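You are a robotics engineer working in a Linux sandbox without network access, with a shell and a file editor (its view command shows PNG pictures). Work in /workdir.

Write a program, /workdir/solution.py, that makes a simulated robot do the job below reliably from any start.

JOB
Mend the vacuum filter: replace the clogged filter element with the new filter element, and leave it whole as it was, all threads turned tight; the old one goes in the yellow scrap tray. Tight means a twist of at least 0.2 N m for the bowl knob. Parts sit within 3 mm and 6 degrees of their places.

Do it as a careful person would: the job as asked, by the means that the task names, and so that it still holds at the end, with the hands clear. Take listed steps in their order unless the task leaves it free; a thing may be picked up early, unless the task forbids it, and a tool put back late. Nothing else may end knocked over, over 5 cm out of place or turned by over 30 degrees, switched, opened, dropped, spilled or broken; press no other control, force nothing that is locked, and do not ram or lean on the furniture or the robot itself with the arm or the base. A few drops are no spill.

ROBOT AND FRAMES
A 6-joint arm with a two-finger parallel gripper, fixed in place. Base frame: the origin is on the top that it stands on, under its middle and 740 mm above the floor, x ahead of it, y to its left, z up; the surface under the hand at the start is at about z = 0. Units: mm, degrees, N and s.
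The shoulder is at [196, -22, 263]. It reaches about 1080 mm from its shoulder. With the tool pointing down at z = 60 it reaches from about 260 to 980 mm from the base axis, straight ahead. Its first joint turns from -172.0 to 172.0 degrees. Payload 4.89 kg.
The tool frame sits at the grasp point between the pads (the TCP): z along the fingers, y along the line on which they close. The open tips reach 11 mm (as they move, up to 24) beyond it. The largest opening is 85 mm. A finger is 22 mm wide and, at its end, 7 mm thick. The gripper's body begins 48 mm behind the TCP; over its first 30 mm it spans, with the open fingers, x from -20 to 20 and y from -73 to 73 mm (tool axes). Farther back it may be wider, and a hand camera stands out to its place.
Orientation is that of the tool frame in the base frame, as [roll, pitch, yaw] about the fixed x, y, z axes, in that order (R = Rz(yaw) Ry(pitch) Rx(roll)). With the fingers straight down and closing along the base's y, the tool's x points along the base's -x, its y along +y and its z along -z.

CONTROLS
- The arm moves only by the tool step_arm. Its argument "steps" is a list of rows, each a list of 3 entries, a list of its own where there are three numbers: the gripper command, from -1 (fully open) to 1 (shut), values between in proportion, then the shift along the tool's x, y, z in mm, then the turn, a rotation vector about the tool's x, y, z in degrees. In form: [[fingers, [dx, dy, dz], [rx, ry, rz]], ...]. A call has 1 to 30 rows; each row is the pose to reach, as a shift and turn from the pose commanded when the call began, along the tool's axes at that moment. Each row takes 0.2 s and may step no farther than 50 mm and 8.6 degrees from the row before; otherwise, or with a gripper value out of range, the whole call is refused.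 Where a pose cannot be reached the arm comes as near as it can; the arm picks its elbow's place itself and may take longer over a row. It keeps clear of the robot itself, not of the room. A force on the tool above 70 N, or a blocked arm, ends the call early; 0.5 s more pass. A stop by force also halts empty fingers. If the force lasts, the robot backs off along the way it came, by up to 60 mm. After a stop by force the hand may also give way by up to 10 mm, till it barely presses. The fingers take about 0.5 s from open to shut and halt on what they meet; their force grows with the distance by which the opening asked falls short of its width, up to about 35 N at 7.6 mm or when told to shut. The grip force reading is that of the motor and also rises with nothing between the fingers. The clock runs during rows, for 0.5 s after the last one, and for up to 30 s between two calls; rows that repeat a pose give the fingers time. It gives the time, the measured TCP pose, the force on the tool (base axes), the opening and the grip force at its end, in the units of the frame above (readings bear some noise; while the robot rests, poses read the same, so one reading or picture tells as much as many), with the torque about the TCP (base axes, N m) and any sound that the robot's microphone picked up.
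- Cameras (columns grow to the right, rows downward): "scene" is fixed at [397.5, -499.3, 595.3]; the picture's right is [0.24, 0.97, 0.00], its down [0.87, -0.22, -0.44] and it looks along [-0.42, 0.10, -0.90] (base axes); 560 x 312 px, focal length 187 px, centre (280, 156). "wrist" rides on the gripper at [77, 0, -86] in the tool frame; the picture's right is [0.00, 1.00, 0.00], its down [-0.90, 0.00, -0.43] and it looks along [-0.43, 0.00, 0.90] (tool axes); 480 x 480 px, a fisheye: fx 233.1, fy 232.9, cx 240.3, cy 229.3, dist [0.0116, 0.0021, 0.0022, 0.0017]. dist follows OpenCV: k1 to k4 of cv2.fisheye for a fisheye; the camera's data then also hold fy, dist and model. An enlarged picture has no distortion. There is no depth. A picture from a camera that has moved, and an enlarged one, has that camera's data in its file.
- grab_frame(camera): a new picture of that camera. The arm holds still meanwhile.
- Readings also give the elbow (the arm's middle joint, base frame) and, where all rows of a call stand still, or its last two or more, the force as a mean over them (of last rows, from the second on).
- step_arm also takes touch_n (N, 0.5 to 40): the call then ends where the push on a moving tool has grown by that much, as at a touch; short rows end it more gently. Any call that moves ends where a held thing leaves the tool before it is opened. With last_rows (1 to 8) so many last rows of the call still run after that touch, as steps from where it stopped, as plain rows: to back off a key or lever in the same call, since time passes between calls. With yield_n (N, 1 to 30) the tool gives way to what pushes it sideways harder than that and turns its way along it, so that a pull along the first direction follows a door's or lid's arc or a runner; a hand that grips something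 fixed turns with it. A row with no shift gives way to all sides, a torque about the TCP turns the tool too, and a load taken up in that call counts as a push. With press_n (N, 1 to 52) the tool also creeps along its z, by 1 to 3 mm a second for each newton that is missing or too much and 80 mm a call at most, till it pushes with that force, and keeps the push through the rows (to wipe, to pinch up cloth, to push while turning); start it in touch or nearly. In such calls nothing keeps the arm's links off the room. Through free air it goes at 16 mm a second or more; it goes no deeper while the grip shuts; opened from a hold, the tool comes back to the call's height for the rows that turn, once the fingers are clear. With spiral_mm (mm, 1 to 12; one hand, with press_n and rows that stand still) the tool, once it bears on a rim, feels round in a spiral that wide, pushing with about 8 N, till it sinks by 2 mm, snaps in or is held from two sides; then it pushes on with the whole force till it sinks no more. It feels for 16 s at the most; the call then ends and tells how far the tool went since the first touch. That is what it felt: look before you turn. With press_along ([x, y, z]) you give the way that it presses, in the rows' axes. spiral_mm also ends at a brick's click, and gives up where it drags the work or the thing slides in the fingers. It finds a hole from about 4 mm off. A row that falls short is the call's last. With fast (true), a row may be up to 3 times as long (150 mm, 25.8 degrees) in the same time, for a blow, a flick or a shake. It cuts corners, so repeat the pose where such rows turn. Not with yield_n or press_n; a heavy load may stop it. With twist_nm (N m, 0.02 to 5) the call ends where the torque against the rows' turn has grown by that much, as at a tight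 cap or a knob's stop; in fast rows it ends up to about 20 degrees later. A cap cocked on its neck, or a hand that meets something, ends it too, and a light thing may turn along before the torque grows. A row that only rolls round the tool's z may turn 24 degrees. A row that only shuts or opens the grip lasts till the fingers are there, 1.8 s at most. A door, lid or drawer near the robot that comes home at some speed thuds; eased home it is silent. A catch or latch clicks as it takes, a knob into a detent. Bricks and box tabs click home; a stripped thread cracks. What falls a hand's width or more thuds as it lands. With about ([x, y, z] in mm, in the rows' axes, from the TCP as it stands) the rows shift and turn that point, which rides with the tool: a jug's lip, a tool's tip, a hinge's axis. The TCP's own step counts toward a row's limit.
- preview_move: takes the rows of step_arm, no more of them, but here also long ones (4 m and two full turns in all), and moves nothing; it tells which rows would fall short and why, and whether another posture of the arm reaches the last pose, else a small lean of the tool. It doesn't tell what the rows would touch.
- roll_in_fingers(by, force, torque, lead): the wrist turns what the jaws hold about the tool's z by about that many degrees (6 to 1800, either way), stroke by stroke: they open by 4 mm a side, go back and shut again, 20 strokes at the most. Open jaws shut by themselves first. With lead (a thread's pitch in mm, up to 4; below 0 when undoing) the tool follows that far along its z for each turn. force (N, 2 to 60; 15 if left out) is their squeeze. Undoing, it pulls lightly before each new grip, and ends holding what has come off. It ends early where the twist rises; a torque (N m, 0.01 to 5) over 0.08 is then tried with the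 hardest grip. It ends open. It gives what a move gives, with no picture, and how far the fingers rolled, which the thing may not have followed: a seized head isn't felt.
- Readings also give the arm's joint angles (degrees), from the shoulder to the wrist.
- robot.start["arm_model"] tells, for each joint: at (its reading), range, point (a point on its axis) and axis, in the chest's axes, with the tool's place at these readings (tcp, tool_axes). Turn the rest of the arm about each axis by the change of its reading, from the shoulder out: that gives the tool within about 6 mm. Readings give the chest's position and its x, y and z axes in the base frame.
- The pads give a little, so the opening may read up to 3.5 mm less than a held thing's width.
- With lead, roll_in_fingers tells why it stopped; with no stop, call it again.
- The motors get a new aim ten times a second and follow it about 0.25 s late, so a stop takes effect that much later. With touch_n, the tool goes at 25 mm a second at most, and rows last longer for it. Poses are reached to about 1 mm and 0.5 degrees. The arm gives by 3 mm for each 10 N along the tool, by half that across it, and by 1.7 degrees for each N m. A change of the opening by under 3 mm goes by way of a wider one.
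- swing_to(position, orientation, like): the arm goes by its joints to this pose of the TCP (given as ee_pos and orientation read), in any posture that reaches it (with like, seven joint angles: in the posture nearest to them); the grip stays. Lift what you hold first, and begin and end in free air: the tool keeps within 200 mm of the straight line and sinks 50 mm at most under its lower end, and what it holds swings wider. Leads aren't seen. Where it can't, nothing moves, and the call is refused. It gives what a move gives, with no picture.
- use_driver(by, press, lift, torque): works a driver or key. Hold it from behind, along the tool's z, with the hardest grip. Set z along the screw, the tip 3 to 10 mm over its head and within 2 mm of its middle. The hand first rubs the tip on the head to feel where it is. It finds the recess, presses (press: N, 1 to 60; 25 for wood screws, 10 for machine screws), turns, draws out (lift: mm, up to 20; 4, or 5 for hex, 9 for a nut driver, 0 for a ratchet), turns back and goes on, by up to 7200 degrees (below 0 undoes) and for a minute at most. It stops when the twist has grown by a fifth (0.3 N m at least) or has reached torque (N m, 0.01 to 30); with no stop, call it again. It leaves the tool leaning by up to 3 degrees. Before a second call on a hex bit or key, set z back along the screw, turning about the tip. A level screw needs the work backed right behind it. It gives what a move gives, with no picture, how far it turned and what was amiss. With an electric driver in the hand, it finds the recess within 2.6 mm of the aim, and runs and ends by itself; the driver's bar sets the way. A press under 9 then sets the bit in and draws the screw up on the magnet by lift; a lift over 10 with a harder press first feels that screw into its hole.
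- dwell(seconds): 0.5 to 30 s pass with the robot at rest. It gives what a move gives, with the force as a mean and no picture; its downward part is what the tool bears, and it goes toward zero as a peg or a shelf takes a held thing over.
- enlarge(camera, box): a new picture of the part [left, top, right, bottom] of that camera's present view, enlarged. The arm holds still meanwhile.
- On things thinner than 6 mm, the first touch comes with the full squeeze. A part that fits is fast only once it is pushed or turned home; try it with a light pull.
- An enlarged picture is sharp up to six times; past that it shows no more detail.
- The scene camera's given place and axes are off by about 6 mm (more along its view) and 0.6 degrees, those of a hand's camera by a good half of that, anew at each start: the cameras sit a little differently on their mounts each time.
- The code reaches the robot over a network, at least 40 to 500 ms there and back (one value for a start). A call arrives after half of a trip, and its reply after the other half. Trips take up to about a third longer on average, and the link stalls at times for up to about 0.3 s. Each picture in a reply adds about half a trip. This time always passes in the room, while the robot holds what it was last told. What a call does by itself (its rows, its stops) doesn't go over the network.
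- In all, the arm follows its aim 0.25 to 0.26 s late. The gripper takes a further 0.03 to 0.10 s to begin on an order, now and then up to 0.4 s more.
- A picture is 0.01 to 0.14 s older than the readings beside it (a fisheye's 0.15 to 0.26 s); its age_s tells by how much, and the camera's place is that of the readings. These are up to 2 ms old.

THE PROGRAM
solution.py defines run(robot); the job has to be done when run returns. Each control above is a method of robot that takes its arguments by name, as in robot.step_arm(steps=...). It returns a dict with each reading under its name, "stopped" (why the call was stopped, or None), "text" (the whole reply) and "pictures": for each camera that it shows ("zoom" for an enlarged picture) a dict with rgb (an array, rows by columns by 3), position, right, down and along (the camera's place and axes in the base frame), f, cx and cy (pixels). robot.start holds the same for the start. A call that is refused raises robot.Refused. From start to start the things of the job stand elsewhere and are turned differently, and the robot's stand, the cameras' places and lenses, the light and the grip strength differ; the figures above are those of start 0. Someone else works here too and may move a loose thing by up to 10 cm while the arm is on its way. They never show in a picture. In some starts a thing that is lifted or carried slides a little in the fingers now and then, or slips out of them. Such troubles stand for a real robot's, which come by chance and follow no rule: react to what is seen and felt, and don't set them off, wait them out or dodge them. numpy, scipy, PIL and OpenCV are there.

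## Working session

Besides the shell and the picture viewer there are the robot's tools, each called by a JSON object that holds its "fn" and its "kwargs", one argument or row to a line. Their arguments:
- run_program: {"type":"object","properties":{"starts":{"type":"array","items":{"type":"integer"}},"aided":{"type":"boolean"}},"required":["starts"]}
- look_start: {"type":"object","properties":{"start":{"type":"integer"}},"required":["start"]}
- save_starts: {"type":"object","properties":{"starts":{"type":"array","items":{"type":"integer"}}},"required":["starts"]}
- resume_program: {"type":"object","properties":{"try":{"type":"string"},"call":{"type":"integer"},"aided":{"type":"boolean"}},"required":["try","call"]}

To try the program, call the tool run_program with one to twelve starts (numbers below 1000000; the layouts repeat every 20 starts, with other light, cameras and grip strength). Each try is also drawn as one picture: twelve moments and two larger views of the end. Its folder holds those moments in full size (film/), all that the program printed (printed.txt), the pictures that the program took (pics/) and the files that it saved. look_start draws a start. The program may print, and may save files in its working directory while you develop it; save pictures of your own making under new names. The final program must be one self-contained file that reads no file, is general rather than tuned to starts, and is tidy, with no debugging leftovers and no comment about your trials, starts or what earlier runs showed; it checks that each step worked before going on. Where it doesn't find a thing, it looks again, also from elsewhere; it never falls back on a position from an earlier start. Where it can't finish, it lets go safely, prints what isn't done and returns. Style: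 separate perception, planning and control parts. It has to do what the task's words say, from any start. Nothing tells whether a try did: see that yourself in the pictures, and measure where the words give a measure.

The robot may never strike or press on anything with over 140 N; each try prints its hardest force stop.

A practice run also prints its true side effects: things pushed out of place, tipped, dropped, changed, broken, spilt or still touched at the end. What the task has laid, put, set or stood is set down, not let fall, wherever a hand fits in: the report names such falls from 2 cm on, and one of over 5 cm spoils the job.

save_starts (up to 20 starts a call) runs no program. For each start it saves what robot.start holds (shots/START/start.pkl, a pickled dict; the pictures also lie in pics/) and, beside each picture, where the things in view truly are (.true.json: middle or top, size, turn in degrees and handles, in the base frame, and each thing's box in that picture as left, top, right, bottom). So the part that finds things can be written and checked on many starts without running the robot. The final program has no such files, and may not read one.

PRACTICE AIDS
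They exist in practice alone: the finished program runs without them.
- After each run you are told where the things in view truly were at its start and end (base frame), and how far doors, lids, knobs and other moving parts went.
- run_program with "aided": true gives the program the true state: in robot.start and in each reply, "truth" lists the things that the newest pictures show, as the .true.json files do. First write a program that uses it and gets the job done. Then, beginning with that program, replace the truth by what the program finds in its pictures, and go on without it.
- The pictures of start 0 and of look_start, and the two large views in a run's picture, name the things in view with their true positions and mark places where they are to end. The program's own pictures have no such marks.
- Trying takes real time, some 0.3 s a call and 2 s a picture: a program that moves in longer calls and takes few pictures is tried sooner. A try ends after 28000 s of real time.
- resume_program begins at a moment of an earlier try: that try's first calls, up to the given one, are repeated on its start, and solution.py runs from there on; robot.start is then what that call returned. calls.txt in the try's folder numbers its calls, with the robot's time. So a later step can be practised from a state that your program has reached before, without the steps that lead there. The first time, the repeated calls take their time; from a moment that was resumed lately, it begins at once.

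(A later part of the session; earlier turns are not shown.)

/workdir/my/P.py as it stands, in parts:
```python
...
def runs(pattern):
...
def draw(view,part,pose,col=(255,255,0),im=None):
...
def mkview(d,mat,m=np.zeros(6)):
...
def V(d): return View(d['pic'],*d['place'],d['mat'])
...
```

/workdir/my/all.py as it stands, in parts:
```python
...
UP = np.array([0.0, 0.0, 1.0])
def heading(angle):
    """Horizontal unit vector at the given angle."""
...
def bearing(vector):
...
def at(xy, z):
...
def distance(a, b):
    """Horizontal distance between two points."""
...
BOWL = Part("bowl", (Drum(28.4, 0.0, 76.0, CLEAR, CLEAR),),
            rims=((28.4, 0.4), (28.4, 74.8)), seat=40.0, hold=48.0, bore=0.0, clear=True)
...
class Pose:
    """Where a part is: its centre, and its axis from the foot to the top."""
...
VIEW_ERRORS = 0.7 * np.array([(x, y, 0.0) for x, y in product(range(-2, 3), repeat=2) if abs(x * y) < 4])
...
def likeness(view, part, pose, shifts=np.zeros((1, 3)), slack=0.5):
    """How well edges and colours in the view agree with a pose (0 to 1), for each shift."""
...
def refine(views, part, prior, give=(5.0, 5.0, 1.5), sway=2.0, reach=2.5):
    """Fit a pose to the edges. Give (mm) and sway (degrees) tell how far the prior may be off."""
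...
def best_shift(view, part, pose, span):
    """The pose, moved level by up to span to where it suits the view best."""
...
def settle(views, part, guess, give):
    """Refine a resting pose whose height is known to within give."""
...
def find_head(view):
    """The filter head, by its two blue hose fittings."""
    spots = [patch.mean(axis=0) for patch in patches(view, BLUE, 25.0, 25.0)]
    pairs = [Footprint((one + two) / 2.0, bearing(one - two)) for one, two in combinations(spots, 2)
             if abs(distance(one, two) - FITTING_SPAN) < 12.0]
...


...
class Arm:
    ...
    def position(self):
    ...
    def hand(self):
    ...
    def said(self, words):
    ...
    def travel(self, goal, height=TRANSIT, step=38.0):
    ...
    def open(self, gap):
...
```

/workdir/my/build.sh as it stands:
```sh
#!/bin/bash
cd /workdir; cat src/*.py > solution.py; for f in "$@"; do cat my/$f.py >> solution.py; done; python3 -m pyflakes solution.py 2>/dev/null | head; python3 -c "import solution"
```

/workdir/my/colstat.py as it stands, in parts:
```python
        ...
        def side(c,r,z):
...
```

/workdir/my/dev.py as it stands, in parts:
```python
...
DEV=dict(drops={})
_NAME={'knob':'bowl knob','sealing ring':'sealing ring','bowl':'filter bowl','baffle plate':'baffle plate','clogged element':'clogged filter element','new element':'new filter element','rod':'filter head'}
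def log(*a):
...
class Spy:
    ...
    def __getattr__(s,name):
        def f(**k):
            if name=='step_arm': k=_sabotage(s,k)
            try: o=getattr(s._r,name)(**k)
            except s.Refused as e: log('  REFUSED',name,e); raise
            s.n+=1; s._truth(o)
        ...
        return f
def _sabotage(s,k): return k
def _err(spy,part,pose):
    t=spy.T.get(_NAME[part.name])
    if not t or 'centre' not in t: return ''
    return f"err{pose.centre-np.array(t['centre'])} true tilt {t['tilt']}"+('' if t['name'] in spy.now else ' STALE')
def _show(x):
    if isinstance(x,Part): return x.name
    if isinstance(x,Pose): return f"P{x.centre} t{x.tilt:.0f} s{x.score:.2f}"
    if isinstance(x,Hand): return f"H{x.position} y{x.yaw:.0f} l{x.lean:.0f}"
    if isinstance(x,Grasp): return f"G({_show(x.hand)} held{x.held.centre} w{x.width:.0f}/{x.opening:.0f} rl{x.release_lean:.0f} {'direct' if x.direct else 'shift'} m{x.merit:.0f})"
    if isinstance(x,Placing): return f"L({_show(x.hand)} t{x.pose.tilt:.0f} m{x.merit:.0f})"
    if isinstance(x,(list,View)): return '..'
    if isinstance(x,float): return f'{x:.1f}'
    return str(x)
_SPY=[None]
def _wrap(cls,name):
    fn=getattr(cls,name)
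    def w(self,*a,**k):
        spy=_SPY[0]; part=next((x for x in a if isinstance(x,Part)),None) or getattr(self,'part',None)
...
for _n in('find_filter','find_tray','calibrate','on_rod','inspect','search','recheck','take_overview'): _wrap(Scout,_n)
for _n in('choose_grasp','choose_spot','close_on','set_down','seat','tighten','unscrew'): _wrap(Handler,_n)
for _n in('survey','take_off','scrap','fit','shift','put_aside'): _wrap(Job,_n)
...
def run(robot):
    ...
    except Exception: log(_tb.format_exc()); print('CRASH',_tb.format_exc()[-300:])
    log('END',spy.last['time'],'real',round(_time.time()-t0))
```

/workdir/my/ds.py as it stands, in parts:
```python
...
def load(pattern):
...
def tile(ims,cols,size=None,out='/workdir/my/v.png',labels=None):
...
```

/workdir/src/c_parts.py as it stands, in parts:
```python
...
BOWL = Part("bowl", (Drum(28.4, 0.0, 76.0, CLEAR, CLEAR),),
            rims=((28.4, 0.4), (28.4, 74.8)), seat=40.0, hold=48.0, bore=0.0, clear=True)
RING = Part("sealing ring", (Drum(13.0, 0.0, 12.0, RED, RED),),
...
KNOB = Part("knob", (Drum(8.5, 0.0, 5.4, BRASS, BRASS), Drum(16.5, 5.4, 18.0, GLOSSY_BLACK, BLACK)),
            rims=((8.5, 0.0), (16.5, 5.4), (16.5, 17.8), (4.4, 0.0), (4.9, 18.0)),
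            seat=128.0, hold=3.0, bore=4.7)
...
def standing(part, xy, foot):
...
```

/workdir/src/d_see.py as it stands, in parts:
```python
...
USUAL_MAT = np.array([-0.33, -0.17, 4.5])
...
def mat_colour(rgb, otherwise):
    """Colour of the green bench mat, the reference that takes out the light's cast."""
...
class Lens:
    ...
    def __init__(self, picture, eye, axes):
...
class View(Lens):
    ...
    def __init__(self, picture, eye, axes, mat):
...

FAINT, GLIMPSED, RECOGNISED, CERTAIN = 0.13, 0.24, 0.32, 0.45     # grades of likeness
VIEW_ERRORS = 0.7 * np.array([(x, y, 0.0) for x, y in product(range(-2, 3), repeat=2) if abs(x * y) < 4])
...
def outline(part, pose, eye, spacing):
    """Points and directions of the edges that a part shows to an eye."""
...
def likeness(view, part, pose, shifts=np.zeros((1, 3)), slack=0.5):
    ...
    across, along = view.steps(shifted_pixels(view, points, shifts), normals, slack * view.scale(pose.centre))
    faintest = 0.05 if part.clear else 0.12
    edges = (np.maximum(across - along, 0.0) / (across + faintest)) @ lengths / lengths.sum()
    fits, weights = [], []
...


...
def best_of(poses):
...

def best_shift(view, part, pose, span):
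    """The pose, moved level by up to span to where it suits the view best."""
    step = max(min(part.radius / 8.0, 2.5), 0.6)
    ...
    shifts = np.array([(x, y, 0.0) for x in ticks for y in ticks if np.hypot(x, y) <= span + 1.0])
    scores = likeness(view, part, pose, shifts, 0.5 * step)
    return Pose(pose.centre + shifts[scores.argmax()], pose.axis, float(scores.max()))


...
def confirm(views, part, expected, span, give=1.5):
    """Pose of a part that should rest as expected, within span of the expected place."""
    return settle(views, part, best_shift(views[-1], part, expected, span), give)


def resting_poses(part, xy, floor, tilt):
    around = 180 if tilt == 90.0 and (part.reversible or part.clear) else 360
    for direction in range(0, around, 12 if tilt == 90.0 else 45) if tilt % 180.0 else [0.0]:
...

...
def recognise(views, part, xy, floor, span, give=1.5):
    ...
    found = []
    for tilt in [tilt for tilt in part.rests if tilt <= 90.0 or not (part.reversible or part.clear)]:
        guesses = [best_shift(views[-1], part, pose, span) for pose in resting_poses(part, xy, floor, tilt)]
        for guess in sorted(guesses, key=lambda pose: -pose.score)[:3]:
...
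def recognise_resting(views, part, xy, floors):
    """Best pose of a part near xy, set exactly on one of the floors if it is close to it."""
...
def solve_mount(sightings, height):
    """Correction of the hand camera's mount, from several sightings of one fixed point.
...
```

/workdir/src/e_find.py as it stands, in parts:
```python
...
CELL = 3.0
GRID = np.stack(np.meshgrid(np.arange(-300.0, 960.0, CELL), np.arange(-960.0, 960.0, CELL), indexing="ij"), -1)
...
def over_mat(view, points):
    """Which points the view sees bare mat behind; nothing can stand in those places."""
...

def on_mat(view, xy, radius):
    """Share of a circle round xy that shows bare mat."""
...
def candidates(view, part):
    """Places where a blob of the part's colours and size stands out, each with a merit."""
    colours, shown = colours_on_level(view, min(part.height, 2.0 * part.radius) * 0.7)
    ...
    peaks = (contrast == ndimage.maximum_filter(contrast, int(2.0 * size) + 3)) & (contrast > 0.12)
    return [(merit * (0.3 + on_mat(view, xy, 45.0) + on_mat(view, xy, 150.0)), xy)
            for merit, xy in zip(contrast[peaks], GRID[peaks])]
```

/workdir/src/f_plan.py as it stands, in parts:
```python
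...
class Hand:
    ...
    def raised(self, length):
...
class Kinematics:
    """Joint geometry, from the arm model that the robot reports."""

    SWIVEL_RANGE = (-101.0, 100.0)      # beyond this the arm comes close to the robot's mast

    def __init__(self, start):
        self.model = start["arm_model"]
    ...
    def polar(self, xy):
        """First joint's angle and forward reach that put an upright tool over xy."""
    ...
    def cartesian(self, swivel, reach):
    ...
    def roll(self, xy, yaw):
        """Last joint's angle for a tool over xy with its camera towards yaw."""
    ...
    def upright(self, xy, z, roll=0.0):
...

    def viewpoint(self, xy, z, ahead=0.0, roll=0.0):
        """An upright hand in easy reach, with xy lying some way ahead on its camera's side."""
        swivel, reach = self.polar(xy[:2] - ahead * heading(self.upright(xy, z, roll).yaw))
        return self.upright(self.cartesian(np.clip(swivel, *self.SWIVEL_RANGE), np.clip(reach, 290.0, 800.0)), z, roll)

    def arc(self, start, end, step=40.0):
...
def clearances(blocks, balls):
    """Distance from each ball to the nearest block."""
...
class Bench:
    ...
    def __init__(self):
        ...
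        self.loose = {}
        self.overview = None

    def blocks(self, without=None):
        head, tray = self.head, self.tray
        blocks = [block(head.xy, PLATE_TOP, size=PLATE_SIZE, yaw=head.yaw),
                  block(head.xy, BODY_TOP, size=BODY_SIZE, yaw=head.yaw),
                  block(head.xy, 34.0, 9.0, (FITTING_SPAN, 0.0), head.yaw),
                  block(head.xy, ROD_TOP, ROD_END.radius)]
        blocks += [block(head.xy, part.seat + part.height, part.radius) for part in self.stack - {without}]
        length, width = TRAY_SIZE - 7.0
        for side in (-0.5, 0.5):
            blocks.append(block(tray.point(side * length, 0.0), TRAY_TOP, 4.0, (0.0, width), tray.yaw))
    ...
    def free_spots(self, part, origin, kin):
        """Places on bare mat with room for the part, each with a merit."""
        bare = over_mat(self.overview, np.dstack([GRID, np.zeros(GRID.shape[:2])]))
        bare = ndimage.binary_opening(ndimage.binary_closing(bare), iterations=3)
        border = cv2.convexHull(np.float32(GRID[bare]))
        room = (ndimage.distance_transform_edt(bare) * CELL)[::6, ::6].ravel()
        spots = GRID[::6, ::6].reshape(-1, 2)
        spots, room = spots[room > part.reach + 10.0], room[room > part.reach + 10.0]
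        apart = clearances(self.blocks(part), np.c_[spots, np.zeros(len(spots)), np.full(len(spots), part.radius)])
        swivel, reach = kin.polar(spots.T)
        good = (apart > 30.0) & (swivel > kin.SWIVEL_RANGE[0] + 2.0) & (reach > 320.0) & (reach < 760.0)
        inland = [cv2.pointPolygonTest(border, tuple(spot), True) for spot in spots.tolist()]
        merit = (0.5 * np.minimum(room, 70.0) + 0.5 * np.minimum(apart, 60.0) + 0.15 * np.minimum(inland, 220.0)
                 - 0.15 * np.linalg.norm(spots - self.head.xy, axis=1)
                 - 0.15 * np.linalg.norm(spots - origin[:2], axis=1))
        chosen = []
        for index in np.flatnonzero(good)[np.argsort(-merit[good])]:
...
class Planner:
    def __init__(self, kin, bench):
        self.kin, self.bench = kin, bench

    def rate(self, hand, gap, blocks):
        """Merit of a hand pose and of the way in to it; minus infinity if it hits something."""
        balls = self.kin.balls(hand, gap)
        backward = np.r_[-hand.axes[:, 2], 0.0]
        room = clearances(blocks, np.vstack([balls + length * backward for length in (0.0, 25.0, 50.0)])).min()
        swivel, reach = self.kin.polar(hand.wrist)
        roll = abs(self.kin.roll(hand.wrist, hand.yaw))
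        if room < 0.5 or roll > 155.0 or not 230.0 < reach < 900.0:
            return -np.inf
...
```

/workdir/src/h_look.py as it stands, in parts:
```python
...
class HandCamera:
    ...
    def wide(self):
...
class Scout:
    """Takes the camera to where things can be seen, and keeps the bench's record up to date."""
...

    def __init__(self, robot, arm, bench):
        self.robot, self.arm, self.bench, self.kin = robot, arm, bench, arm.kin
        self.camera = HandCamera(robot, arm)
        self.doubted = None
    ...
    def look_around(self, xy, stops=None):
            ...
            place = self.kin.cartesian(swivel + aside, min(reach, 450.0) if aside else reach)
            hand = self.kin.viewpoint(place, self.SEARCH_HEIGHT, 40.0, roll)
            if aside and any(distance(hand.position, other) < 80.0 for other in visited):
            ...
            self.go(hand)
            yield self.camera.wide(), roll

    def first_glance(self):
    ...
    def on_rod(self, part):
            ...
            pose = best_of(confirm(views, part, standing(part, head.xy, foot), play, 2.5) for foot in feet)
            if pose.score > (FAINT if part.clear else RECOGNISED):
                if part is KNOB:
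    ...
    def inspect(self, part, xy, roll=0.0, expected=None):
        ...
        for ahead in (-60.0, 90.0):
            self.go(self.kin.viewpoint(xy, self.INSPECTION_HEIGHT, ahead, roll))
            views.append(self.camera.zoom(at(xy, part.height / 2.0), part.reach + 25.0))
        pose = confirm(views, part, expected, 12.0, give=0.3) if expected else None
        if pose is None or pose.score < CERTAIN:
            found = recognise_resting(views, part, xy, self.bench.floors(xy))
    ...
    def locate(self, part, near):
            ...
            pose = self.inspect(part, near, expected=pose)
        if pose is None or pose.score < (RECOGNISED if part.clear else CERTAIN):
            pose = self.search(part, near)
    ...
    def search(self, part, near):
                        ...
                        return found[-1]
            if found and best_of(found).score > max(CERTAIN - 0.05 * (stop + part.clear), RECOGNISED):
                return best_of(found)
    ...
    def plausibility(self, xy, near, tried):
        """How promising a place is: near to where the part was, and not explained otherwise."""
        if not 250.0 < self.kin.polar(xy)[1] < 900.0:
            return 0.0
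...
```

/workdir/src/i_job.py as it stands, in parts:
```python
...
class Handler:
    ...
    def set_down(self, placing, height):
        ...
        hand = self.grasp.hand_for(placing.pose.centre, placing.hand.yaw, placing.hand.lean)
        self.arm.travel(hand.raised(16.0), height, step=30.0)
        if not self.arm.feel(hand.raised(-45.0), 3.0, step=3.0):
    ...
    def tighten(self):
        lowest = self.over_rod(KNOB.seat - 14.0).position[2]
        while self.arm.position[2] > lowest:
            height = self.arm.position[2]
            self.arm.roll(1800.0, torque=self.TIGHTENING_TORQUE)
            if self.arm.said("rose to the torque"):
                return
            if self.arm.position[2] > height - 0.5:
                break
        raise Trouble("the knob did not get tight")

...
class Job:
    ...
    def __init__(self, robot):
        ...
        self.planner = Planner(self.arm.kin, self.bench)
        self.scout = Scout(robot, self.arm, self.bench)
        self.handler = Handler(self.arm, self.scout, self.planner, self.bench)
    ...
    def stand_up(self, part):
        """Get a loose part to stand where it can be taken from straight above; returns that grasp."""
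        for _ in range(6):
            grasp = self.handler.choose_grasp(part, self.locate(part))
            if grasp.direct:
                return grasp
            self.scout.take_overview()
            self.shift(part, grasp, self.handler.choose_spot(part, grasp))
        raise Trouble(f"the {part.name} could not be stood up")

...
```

```bash
cd /workdir/my && cat > t.py <<'E'
from P import *
ims=[]
for run,g in runs('01[678]_start*/d*_inspect_bowl.pkl'):
    for a,b in list(zip(g[::2],g[1::2])):
        vs=[V(a),V(b)]; t=np.array(b['truth']['filter bowl']['centre'])
        g0=best_shift(vs[-1],BOWL,Pose(t,UP),12.); p=settle(vs,BOWL,g0,.3)
        q=refine(vs,BOWL,g0,(5,5,.3),.2,1.5)
        print(run[4:],g0.centre-t,round(g0.score,2),p.centre-t,round(p.tilt,1),round(p.score,2),q.centre-t,round(q.score,2),[round(float(likeness(v,BOWL,Pose(t,UP),VIEW_ERRORS).max()),2) for v in vs])
        if p.score<.33 and len(ims)<4: ims+=[draw(v,BOWL,p) for v in vs]
tile(ims,4,380)
E
python3 t.py
```

```text
start0 [ 0.  -2.5  0. ] 0.51 [-0.17 -0.79 -0.52] 0.5 0.51 [ 0.31 -2.72 -0.04] 0.38 [0.59, 0.39]
start0 [ 0.  -2.5  0. ] 0.49 [-0.28 -1.5  -0.2 ] 1.5 0.55 [ 0.14 -2.79 -0.02] 0.35 [0.57, 0.4]
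start2 [0. 0. 0.] 0.42 [-0.1   0.15 -0.52] 0.4 0.44 [-0.16  0.2  -0.36] 0.42 [0.5, 0.34]
start2 [0. 0. 0.] 0.42 [-0.08 -0.03 -0.55] 0.5 0.42 [-0.14  0.07 -0.4 ] 0.42 [0.51, 0.33]
start2 [ 0.  -2.5  0. ] 0.42 [-0.19 -2.95 -0.04] 0.2 0.29 [-0.24 -2.81 -0.03] 0.28 [0.52, 0.33]
start2 [0. 0. 0.] 0.46 [ 0.42  0.08 -0.54] 0.7 0.44 [ 0.31  0.36 -0.43] 0.43 [0.49, 0.36]
start7 [0. 0. 0.] 0.51 [-0.18 -0.43  0.01] 1.8 0.37 [-0.11  0.66 -0.04] 0.34 [0.27, 0.38]
start7 [0. 0. 0.] 0.48 [ 0.12  0.98 -0.22] 1.6 0.43 [ 0.1  -0.06 -0.09] 0.4 [0.43, 0.38]
start11 [ 0.  -2.5  0. ] 0.44 [-0.13 -1.45 -0.16] 1.5 0.43 [-0.05 -2.25  0.01] 0.35 [0.49, 0.37]
start11 [ 0.  -2.5  0. ] 0.43 [ 0.09 -1.23 -0.26] 1.4 0.46 [-0.01 -2.76 -0.01] 0.32 [0.51, 0.37]
start18 [0. 0. 0.] 0.44 [ 0.12 -0.16 -0.31] 0.5 0.41 [ 0.17 -0.28 -0.28] 0.42 [0.46, 0.37]
start18 [0. 0. 0.] 0.43 [-0.04  0.11 -0.12] 0.9 0.39 [-0.11  0.32 -0.13] 0.4 [0.44, 0.35]
start1 [2.5 0.  0. ] 0.43 [ 1.41  0.03 -0.2 ] 1.9 0.45 [ 2.19  0.07 -0.01] 0.34 [0.52, 0.35]
start1 [ 5.  -2.5  0. ] 0.44 [ 4.88 -2.86  0.  ] 0.2 0.27 [ 4.9  -2.85 -0.01] 0.27 [0.51, 0.29]
start1 [0. 0. 0.] 0.47 [-0.02 -0.02 -0.16] 0.7 0.41 [-0.19 -0.23 -0.21] 0.41 [0.44, 0.36]
start1 [ 2.5 -2.5  0. ] 0.43 [ 2.94 -2.93 -0.07] 0.1 0.28 [ 2.74 -2.47 -0.04] 0.27 [0.49, 0.35]
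start3 [0. 0. 0.] 0.53 [ 0.91  0.42 -0.43] 0.3 0.45 [ 0.83  0.32 -0.19] 0.44 [0.51, 0.39]
start3 [0. 0. 0.] 0.51 [ 1.07  0.32 -0.45] 0.6 0.47 [ 0.7   0.17 -0.23] 0.46 [0.48, 0.42]
start4 [0. 0. 0.] 0.45 [ 0.29  0.12 -0.38] 0.3 0.47 [ 0.26 -0.02 -0.25] 0.47 [0.54, 0.38]
start4 [0. 0. 0.] 0.48 [ 0.22  0.37 -0.3 ] 0.2 0.45 [ 0.29  0.18 -0.26] 0.46 [0.51, 0.39]
start8 [0. 0. 0.] 0.51 [-0.37  0.21 -0.1 ] 1.0 0.5 [-0.55  0.64 -0.06] 0.48 [0.53, 0.38]
start8 [0. 0. 0.] 0.47 [-0.31  0.39 -0.48] 0.5 0.47 [-0.5   0.37 -0.3 ] 0.46 [0.57, 0.36]
start9 [0. 0. 0.] 0.51 [ 0.01  0.33 -0.26] 0.7 0.43 [-0.27  0.3  -0.15] 0.44 [0.52, 0.38]
start9 [0. 0. 0.] 0.47 [ 0.01  0.37 -0.5 ] 0.3 0.46 [-0.04  0.44 -0.31] 0.46 [0.55, 0.35]
start10 [0. 0. 0.] 0.43 [ 0.33 -0.05 -0.32] 0.5 0.42 [ 0.31 -0.21 -0.27] 0.43 [0.48, 0.4]
start10 [0. 0. 0.] 0.45 [ 0.24  0.09 -0.56] 0.3 0.43 [ 0.24  0.1  -0.3 ] 0.42 [0.47, 0.38]
start13 [0. 0. 0.] 0.49 [-0.5   0.32 -0.43] 0.6 0.44 [-0.48  0.56 -0.39] 0.43 [0.47, 0.4]
start13 [0. 0. 0.] 0.49 [-0.97  0.13 -0.21] 0.9 0.44 [-0.45  0.26 -0.17] 0.44 [0.48, 0.4]
start15 [0. 0. 0.] 0.46 [-0.26  0.51 -0.39] 0.7 0.44 [-0.26  0.77 -0.29] 0.42 [0.52, 0.32]
start15 [0. 0. 0.] 0.48 [-0.11  0.02 -0.38] 0.3 0.44 [-0.06 -0.02 -0.27] 0.42 [0.46, 0.38]
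start15 [0. 0. 0.] 0.49 [-0.27  0.64 -0.44] 0.6 0.46 [-0.28  0.82 -0.36] 0.45 [0.49, 0.37]
start16 [0. 0. 0.] 0.5 [ 0.   -0.21 -0.28] 0.2 0.51 [-0.   -0.24 -0.3 ] 0.5 [0.56, 0.43]
start16 [0. 0. 0.] 0.54 [-0.28 -0.49 -0.33] 0.2 0.54 [-0.2  -0.43 -0.2 ] 0.54 [0.61, 0.47]
```

View /workdir/my/v.png

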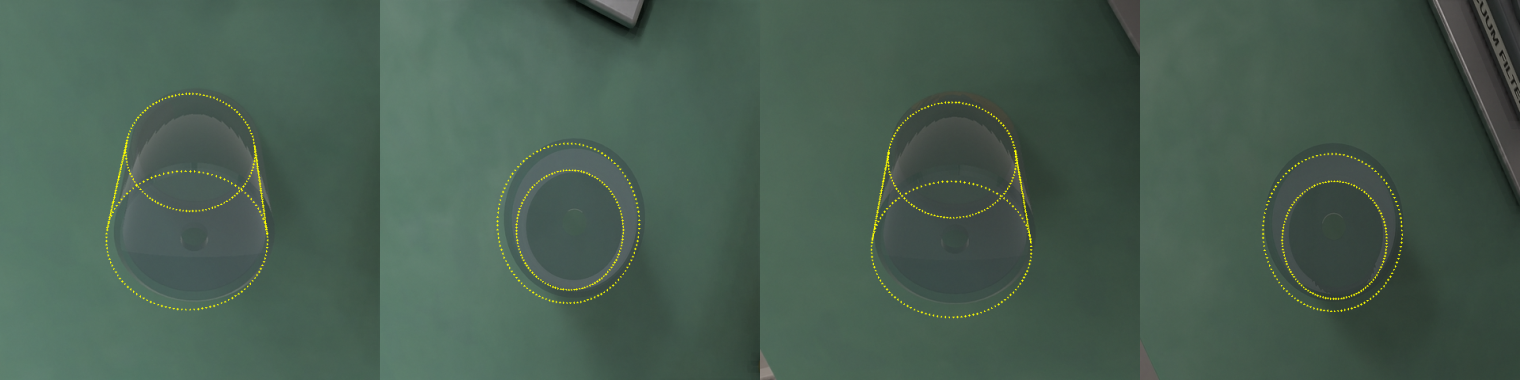

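```bash
cd /workdir/my && cat > t.py <<'E'
from P import *
import P
def bs(views, part, pose, span):
    step = max(min(part.radius / 8.0, 2.5), 0.6)
    ticks = np.arange(-round(span / step), round(span / step) + 1) * step
    shifts = np.array([(x, y, 0.0) for x in ticks for y in ticks if np.hypot(x, y) <= span + 1.0])
    scores = np.mean([likeness(view, part, pose, shifts, 0.5 * step) for view in views],0)
    return Pose(pose.centre + shifts[scores.argmax()], pose.axis, float(scores.max()))
D=[]
for run,g in runs('01[678]_start*/d*_inspect_bowl.pkl'):
    for a,b in list(zip(g[::2],g[1::2])): D.append(('ins',[V(a),V(b)],np.array(b['truth']['filter bowl']['centre'])))
for d in load('01[678]_start*/d*_recheck_bowl.pkl'): D.append(('rec',[V(d)],np.array(d['truth']['filter bowl']['centre'])))
for d in load('01[678]_start*/d*_on_rod_bowl.pkl')[::2]:
    t=np.array(d['truth']['filter bowl']['centre'])
    if t[2]>70: D.append(('rod',[V(d)],t))
for d in load('01[678]_start*/d*_on_rod_baffle.pkl')[::2]:
    t=np.array(d['truth']['filter head']['centre']); D.append(('abs',[V(d)],at(t,78.)))
rng=np.random.default_rng(0); J=rng.uniform(-3,3,(len(D),3))*[1,1,0]
base=((28.4,.4),(28.4,74.8))
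for rims in (base,base+((25.,.4),),base+((24.5,.4),(24.5,73)),base+((25.5,.4),(25.5,73)),base+((25.,.4),(25.,73)),base+((25.,.4),(25.,73),(4.7,75.5))):
    part=replace(BOWL,rims=rims); R={}
    for (k,vs,t),j in zip(D,J):
        p=settle(vs,part,bs(vs,part,Pose(t+j,UP),12.),.3); R.setdefault(k,[]).append((distance(p.centre,t),p.score))
    print(rims[2:]); 
    for k,r in R.items(): r=np.array(r); print('   ',k,len(r),'err',np.percentile(r[:,0],[50,90,100]),'score',np.percentile(r[:,1],[0,10,50,100]))
E
python3 t.py
```

```text
()
    ins 33 err [0.55 1.08 4.65] score [0.37 0.41 0.44 0.52]
    rec 14 err [0.75 1.29 1.93] score [0.47 0.49 0.54 0.62]
    rod 20 err [0.8  1.43 6.06] score [0.26 0.28 0.32 0.36]
    abs 15 err [12.61 13.99 14.63] score [0.07 0.09 0.1  0.11]
((25.0, 0.4),)
    ins 33 err [0.49 1.05 4.58] score [0.37 0.39 0.42 0.48]
    rec 14 err [0.77 2.02 2.32] score [0.42 0.43 0.47 0.55]
    rod 20 err [1.16 2.9  6.98] score [0.22 0.25 0.27 0.32]
    abs 15 err [11.44 13.77 14.24] score [0.08 0.08 0.09 0.11]
((24.5, 0.4), (24.5, 73))
    ins 33 err [0.61 1.33 1.96] score [0.34 0.36 0.39 0.46]
    rec 14 err [0.7  1.63 2.44] score [0.38 0.41 0.44 0.5 ]
    rod 20 err [1.12 2.64 3.23] score [0.25 0.25 0.27 0.31]
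    abs 15 err [12.31 13.65 14.16] score [0.07 0.08 0.09 0.11]
((25.5, 0.4), (25.5, 73))
    ins 33 err [0.59 1.06 4.58] score [0.36 0.43 0.46 0.51]
    rec 14 err [0.8  1.99 2.26] score [0.43 0.45 0.47 0.54]
    rod 20 err [1.44 2.59 3.4 ] score [0.25 0.26 0.28 0.32]
    abs 15 err [12.18 13.58 14.21] score [0.07 0.08 0.09 0.11]
((25.0, 0.4), (25.0, 73))
    ins 33 err [0.53 1.03 4.64] score [0.37 0.41 0.44 0.5 ]
    rec 14 err [0.79 1.9  2.13] score [0.43 0.45 0.47 0.53]
    rod 20 err [1.22 2.67 3.72] score [0.26 0.26 0.28 0.32]
    abs 15 err [12.25 13.54 14.06] score [0.07 0.08 0.09 0.11]
((25.0, 0.4), (25.0, 73), (4.7, 75.5))
    ins 33 err [0.52 1.01 1.91] score [0.38 0.42 0.44 0.49]
    rec 14 err [0.79 1.91 2.17] score [0.41 0.43 0.46 0.51]
    rod 20 err [1.14 2.68 2.89] score [0.26 0.27 0.28 0.32]
    abs 15 err [12.18 13.54 14.09] score [0.07 0.08 0.08 0.1 ]
```

```bash
cd /workdir && cat > my/ed.py <<'E'
def sub(f,a,b,n=1):
    f='/workdir/src/'+f if '/' not in f else f
    s=open(f).read(); assert s.count(a)>=1,(f,a); assert n==0 or s.count(a)==n,(f,a,s.count(a)); open(f,'w').write(s.replace(a,b))
E
cd my && python3 - <<'E'
from ed import sub
sub('c_parts.py','''            rims=((28.4, 0.4), (28.4, 74.8)), seat=40.0, hold=48.0, bore=0.0, clear=True)''',
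'''            rims=((28.4, 0.4), (28.4, 74.8), (25.0, 0.4), (25.0, 73.0), (4.7, 75.5)),
            seat=40.0, hold=48.0, bore=0.0, clear=True)''')
sub('d_see.py','FAINT, GLIMPSED, RECOGNISED, CERTAIN = 0.13, 0.24, 0.32, 0.45 ','GLIMPSED, RECOGNISED, CERTAIN = 0.24, 0.34, 0.45 ')
sub('d_see.py','''    faintest = 0.05 if part.clear else 0.12
    edges = (np.maximum''','''    faintest, gain = (0.05, 1.35) if part.clear else (0.12, 1.0)
    edges = gain * (np.maximum''')
sub('d_see.py','''def best_shift(view, part, pose, span):
    """The pose, moved level by up to span to where it suits the view best."""''','''def best_shift(views, part, pose, span):
    """The pose, moved level by up to span to where it suits the views best."""''')
sub('d_see.py','''    scores = likeness(view, part, pose, shifts, 0.5 * step)
''','''    scores = np.mean([likeness(view, part, pose, shifts, 0.5 * step) for view in views], axis=0)
''')
sub('d_see.py','best_shift(views[-1], part, expected, span)','best_shift(views, part, expected, span)')
sub('d_see.py','''def resting_poses(part, xy, floor, tilt):
    around''','''def distinct_rests(part):
    """The resting tilts that differ in outline."""
    return [tilt for tilt in part.rests if tilt <= 90.0 or not (part.reversible or part.clear)]


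def resting_poses(part, xy, floor, tilt):
    around''')
sub('d_see.py','''    for tilt in [tilt for tilt in part.rests if tilt <= 90.0 or not (part.reversible or part.clear)]:
        guesses = [best_shift(views[-1], part, pose, span) for''','''    for tilt in distinct_rests(part):
        guesses = [best_shift(views, part, pose, span) for''')
sub('e_find.py','''def on_mat(view, xy, radius):''','''def cell_of(xy):
    return tuple(np.clip(np.round((xy[:2] - GRID[0, 0]) / CELL).astype(int), 0, np.array(GRID.shape[:2]) - 1))


def depth_inside(cells):
    """For each cell of a region, how far it is to the region's border."""
    return ndimage.distance_transform_edt(cells) * CELL


def bare_cells(view):
    """Cells of the grid that show bare mat."""
    bare = over_mat(view, np.dstack([GRID, np.zeros(GRID.shape[:2])]))
    labels, _ = ndimage.label(ndimage.binary_opening(ndimage.binary_closing(bare), iterations=3))
    return (labels > 0) & (np.bincount(labels.ravel())[labels] * CELL ** 2 > 10000.0)


def bench_cells(view, widest=280.0):
    """Cells that show the mat or something small on it, not the floor, a wall or the leaflet."""
    return depth_inside(depth_inside(~bare_cells(view)) < widest / 2.0) > widest / 2.0


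def on_mat(view, xy, radius):''')
sub('e_find.py','''    """Places where a blob of the part's colours and size stands out, each with a merit."""''','''    """Places on the bench where a blob of the part's colours and shape stands out, each with a merit."""''')
sub('e_find.py','''    return [(merit * (0.3 + on_mat(view, xy, 45.0) + on_mat(view, xy, 150.0)), xy)
            for merit, xy in zip(contrast[peaks], GRID[peaks])]
''','''    peaks &= bench_cells(view)
    found = []
    for merit, xy in zip(contrast[peaks], GRID[peaks]):
        shape = best_of(best_shift([view], part, pose, 14.0) for tilt in distinct_rests(part)
                        for pose in list(resting_poses(part, xy, 3.0, tilt))[::2]).score
        found.append((merit * shape * (0.6 + on_mat(view, xy, 45.0) + on_mat(view, xy, 150.0)), xy))
    return found
''')
# bench
sub('f_plan.py','''        self.overview = None

''','''        self.overview = None
        self.top = np.zeros(GRID.shape[:2], bool)

    def inland(self, xy, margin):
        """The point nearest to xy that is a margin away from walls, edges and tall things."""
        inside = depth_inside(self.top) > margin
        if not inside.any() or inside[cell_of(xy)]:
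            return xy[:2]
        return GRID[inside][np.linalg.norm(GRID[inside] - xy[:2], axis=1).argmin()]

''')
sub('f_plan.py','''        bare = over_mat(self.overview, np.dstack([GRID, np.zeros(GRID.shape[:2])]))
        bare = ndimage.binary_opening(ndimage.binary_closing(bare), iterations=3)
        border = cv2.convexHull(np.float32(GRID[bare]))
        room = (ndimage.distance_transform_edt(bare) * CELL)[::6, ::6].ravel()
        spots = GRID[::6, ::6].reshape(-1, 2)
        spots, room = spots[room > part.reach + 10.0], room[room > part.reach + 10.0]
        apart = clearances(self.blocks(part), np.c_[spots, np.zeros(len(spots)), np.full(len(spots), part.radius)])
        swivel, reach = kin.polar(spots.T)
        good = (apart > 30.0) & (swivel > kin.SWIVEL_RANGE[0] + 2.0) & (reach > 320.0) & (reach < 760.0)
        inland = [cv2.pointPolygonTest(border, tuple(spot), True) for spot in spots.tolist()]
        merit = (0.5 * np.minimum(room, 70.0) + 0.5 * np.minimum(apart, 60.0) + 0.15 * np.minimum(inland, 220.0)
                 - 0.15 * np.linalg.norm(spots - self.head.xy, axis=1)
                 - 0.15 * np.linalg.norm(spots - origin[:2], axis=1))
''','''        bare = bare_cells(self.overview)
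        border = cv2.convexHull(np.float32(GRID[bare]))
        room = depth_inside(bare)[::4, ::4].ravel() - part.radius
        spots, room = GRID[::4, ::4].reshape(-1, 2)[room > 8.0], room[room > 8.0]
        apart = clearances(self.blocks(part), np.c_[spots, np.zeros(len(spots)), np.full(len(spots), part.radius)])
        swivel, reach = kin.polar(spots.T)
        good = (apart > 15.0) & (swivel > kin.SWIVEL_RANGE[0] - 8.0) & (reach > 270.0) & (reach < 830.0)
        from_edge = [cv2.pointPolygonTest(border, tuple(spot), True) for spot in spots.tolist()]
        merit = (0.5 * np.minimum(room, 45.0) + 0.5 * np.minimum(apart, 60.0) + 0.15 * np.minimum(from_edge, 220.0)
                 - 2.0 * np.maximum(30.0 - np.minimum(room, apart), 0.0)
                 - 5.0 * np.maximum(kin.SWIVEL_RANGE[0] + 2.0 - swivel, 0.0)
                 - 0.15 * np.linalg.norm(spots - self.head.xy, axis=1)
                 - 0.15 * np.linalg.norm(spots - origin[:2], axis=1))
''')
sub('f_plan.py','not 230.0 < reach < 900.0','not Kinematics.REACH_RANGE[0] < reach < Kinematics.REACH_RANGE[1]')
sub('f_plan.py','''close to the robot's mast
''','''close to the robot's mast
    REACH_RANGE = (160.0, 900.0)
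''')
sub('f_plan.py','''    def viewpoint(self, xy, z, ahead=0.0, roll=0.0):
        """An upright hand in easy reach, with xy lying some way ahead on its camera's side."""
        swivel, reach = self.polar(xy[:2] - ahead * heading(self.upright(xy, z, roll).yaw))
        return self.upright(self.cartesian(np.clip(swivel, *self.SWIVEL_RANGE), np.clip(reach, 290.0, 800.0)), z, roll)
''','''    def in_easy_reach(self, xy):
        swivel, reach = self.polar(xy)
        return self.cartesian(np.clip(swivel, *self.SWIVEL_RANGE), np.clip(reach, 290.0, 800.0))
''')
sub('f_plan.py','''        self.kin, self.bench = kin, bench

''','''        self.kin, self.bench = kin, bench

    def viewpoint(self, xy, z, ahead=0.0, roll=0.0, margin=0.0):
        """An upright hand with xy lying some way ahead on its camera's side, or as near to that as is safe."""
        place = xy[:2] - ahead * heading(self.kin.upright(xy, z, roll).yaw)
        if margin:
            place = self.bench.inland(place, margin)
        return self.kin.upright(self.kin.in_easy_reach(place), z, roll)

''')
# scout
sub('h_look.py','''    def __init__(self, robot, arm, bench):
        self.robot, self.arm, self.bench, self.kin = robot, arm, bench, arm.kin
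''','''    def __init__(self, robot, arm, planner, bench):
        self.robot, self.arm, self.planner, self.bench, self.kin = robot, arm, planner, bench, arm.kin
''')
sub('i_job.py','Scout(robot, self.arm, self.bench)','Scout(robot, self.arm, self.planner, self.bench)')
sub('h_look.py','hand = self.kin.viewpoint(place, self.SEARCH_HEIGHT, 40.0, roll)','hand = self.planner.viewpoint(place, self.SEARCH_HEIGHT, 40.0, roll, margin=140.0 if aside else 90.0)')
sub('h_look.py','''            yield self.camera.wide(), roll
''','''            view = self.camera.wide()
            self.bench.top |= bench_cells(view)
            yield view, roll
''')
sub('h_look.py','self.kin.viewpoint(xy, self.INSPECTION_HEIGHT, ahead, roll)','self.planner.viewpoint(xy, self.INSPECTION_HEIGHT, ahead, roll, margin=70.0)')
sub('h_look.py','self.kin.viewpoint(','self.planner.viewpoint(',0)
sub('h_look.py','(FAINT if part.clear else RECOGNISED)','(GLIMPSED if part.clear else RECOGNISED)')
sub('h_look.py','pose.score < (RECOGNISED if part.clear else CERTAIN)','pose.score < CERTAIN')
sub('h_look.py','max(CERTAIN - 0.05 * (stop + part.clear), RECOGNISED)','max(CERTAIN - 0.04 * stop, RECOGNISED + 0.02)')
sub('h_look.py','if not 250.0 < self.kin.polar(xy)[1] < 900.0:','if not self.kin.REACH_RANGE[0] < self.kin.polar(xy)[1] < self.kin.REACH_RANGE[1] + 100.0:')
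sub('h_look.py','[:8]:','[:6]:')
sub('i_job.py','self.arm.travel(hand.raised(16.0), height, step=30.0)','self.arm.travel(hand.raised(42.0), height, step=30.0)')
sub('i_job.py','''        while self.arm.position[2] > lowest:
            height = self.arm.position[2]
            self.arm.roll(1800.0, torque=self.TIGHTENING_TORQUE)
            if self.arm.said("rose to the torque"):
                return
            if self.arm.position[2] > height - 0.5:
                break
''','''        for _ in range(6):
            self.arm.roll(1800.0, torque=self.TIGHTENING_TORQUE)
            if self.arm.said("rose to the torque"):
                return
            if self.arm.position[2] < lowest:
                break
''')
E
cat > t.py <<'E'
from P import *
for run,g in runs('014_start*/d*.pkl'):
    mat=mat_colour(g[0]['pic']['rgb'],USUAL_MAT)
    S=[]
    for d in g:
        if d['tag'].startswith('cal'):
            v=mkview(d,mat); c=np.array(d['truth']['bowl knob']['centre']); k=confirm([v],KNOB,standing(KNOB,c,128),16.,5.); S.append((v,refine([v],KNOB,Pose(k.centre,UP),(3,3,5),.2,1.5).centre))
    m=solve_mount(S,137.)[0]
    M=[d for d in g if d['tag']=='mid_bowlf']
    for a,b in zip(M[::2],M[1::2]):
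        t=b['truth']['filter bowl']; vs=[mkview(a,mat,m),mkview(b,mat,m)]; t0=time.time()
        p=recognise_resting(vs,BOWL,np.array(t['centre'])+[4,-3,0],[0.,6.])
        print(run,t['tilt'],t['yaw'],p.centre-t['centre'],round(p.tilt),round(bearing(p.axis)),round(p.score,2),round(time.time()-t0,1))
E
python3 t.py
```

```text
014_start1 0 15.0 [-0.73 -0.44 -0.23] 0 122 0.65 1.8
014_start1 90 24.0 [-0.28 -0.29 -0.65] 90 -66 0.69 1.7
014_start1 100 50.0 [ 1.08 -3.04 -5.56] 90 96 0.46 1.3
014_start5 90 -174.0 [ 0.12  0.7  -0.56] 90 -84 0.81 1.2
014_start6 0 -65.0 [-0.16 -0.3  -0.04] 0 105 0.67 1.3
014_start6 90 -127.0 [-0.74  0.46 -0.33] 90 -37 0.8 1.3
014_start6 90 -76.0 [-0.58 -0.67 -0.45] 89 14 0.78 1.3
014_start9 0 -35.0 [-0.55 -0.09 -0.32] 0 -148 0.67 1.3
014_start9 90 -3.0 [-0.12  1.37 -0.63] 90 -93 0.72 1.3
014_start9 90 -93.0 [ 0.76  0.14 -0.88] 89 178 0.71 1.8
```

```bash
cd /workdir && python3 - <<'E'
s=open('my/dev.py').read()
s=s.replace('''            if name=='step_arm': k=_sabotage(s,k)
            try: o=getattr(s._r,name)(**k)
''','''            drop=_sabotage(s,k) if name=='step_arm' else None
            if drop:
                s._r.step_arm(steps=drop); s.n+=1; k=dict(steps=[[1.,[0,0,0],[0,0,0]]])
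            try: o=getattr(s._r,name)(**k)
''')
s=s.replace('''def _sabotage(s,k): return k
''','''def _sabotage(s,k):
    arm,h=s.job.arm,s.job.handler
    if not DEV.get('p') or not arm.held_width or 'touch_n' in k or 'press_n' in k or len(k['steps'])<4: return None
    if not hasattr(s,'rng'): s.rng=np.random.default_rng(int(s.start['pictures']['scene']['rgb'].sum())+DEV['salt']); s.done=set()
    phase=next((x.split('_')[0] for x in s.stack if x.startswith(('take_off','scrap','fit'))),'')
    key=(h.part.name,phase)
    if key in s.done: return None
    lifting=np.abs(np.array(k['steps'][-1][1][:2])).max()<5
    if lifting and s.rng.random()>0.25: return None
    s.done.add(key)
    if s.rng.random()>DEV['p'].get(h.part.name.split()[0],DEV['p'].get('*',0)): return None
    i=int(s.rng.integers(0,len(k['steps']))); f=float(np.clip(1-2*(arm.gap+12)/85,-1,1))
    rows=[list(r) for r in k['steps'][:i+2]]
    for r in rows[i:]: r[0]=f
    rows=(rows+[rows[-1]]*2)[:30]
    log('SABOTAGE',key,'row',i,'of',len(k['steps']),arm.aim+arm.aim_axes@rows[i][1])
    return rows
''')
s=s.replace("for _n in('choose_grasp',","for _n in('thread_on','choose_grasp',")
s=s.replace("    log('END',","    log('TRUTH',{k:(v['centre'],v.get('tilt')) for k,v in spy.T.items() if k in _NAME.values()})\n    log('END',")
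open('my/dev.py','w').write(s)
E
echo "DEV.update(p={'*':0.22},salt=1)" > my/sab.py; my/build.sh dev sab
```

```text
(no output)
```

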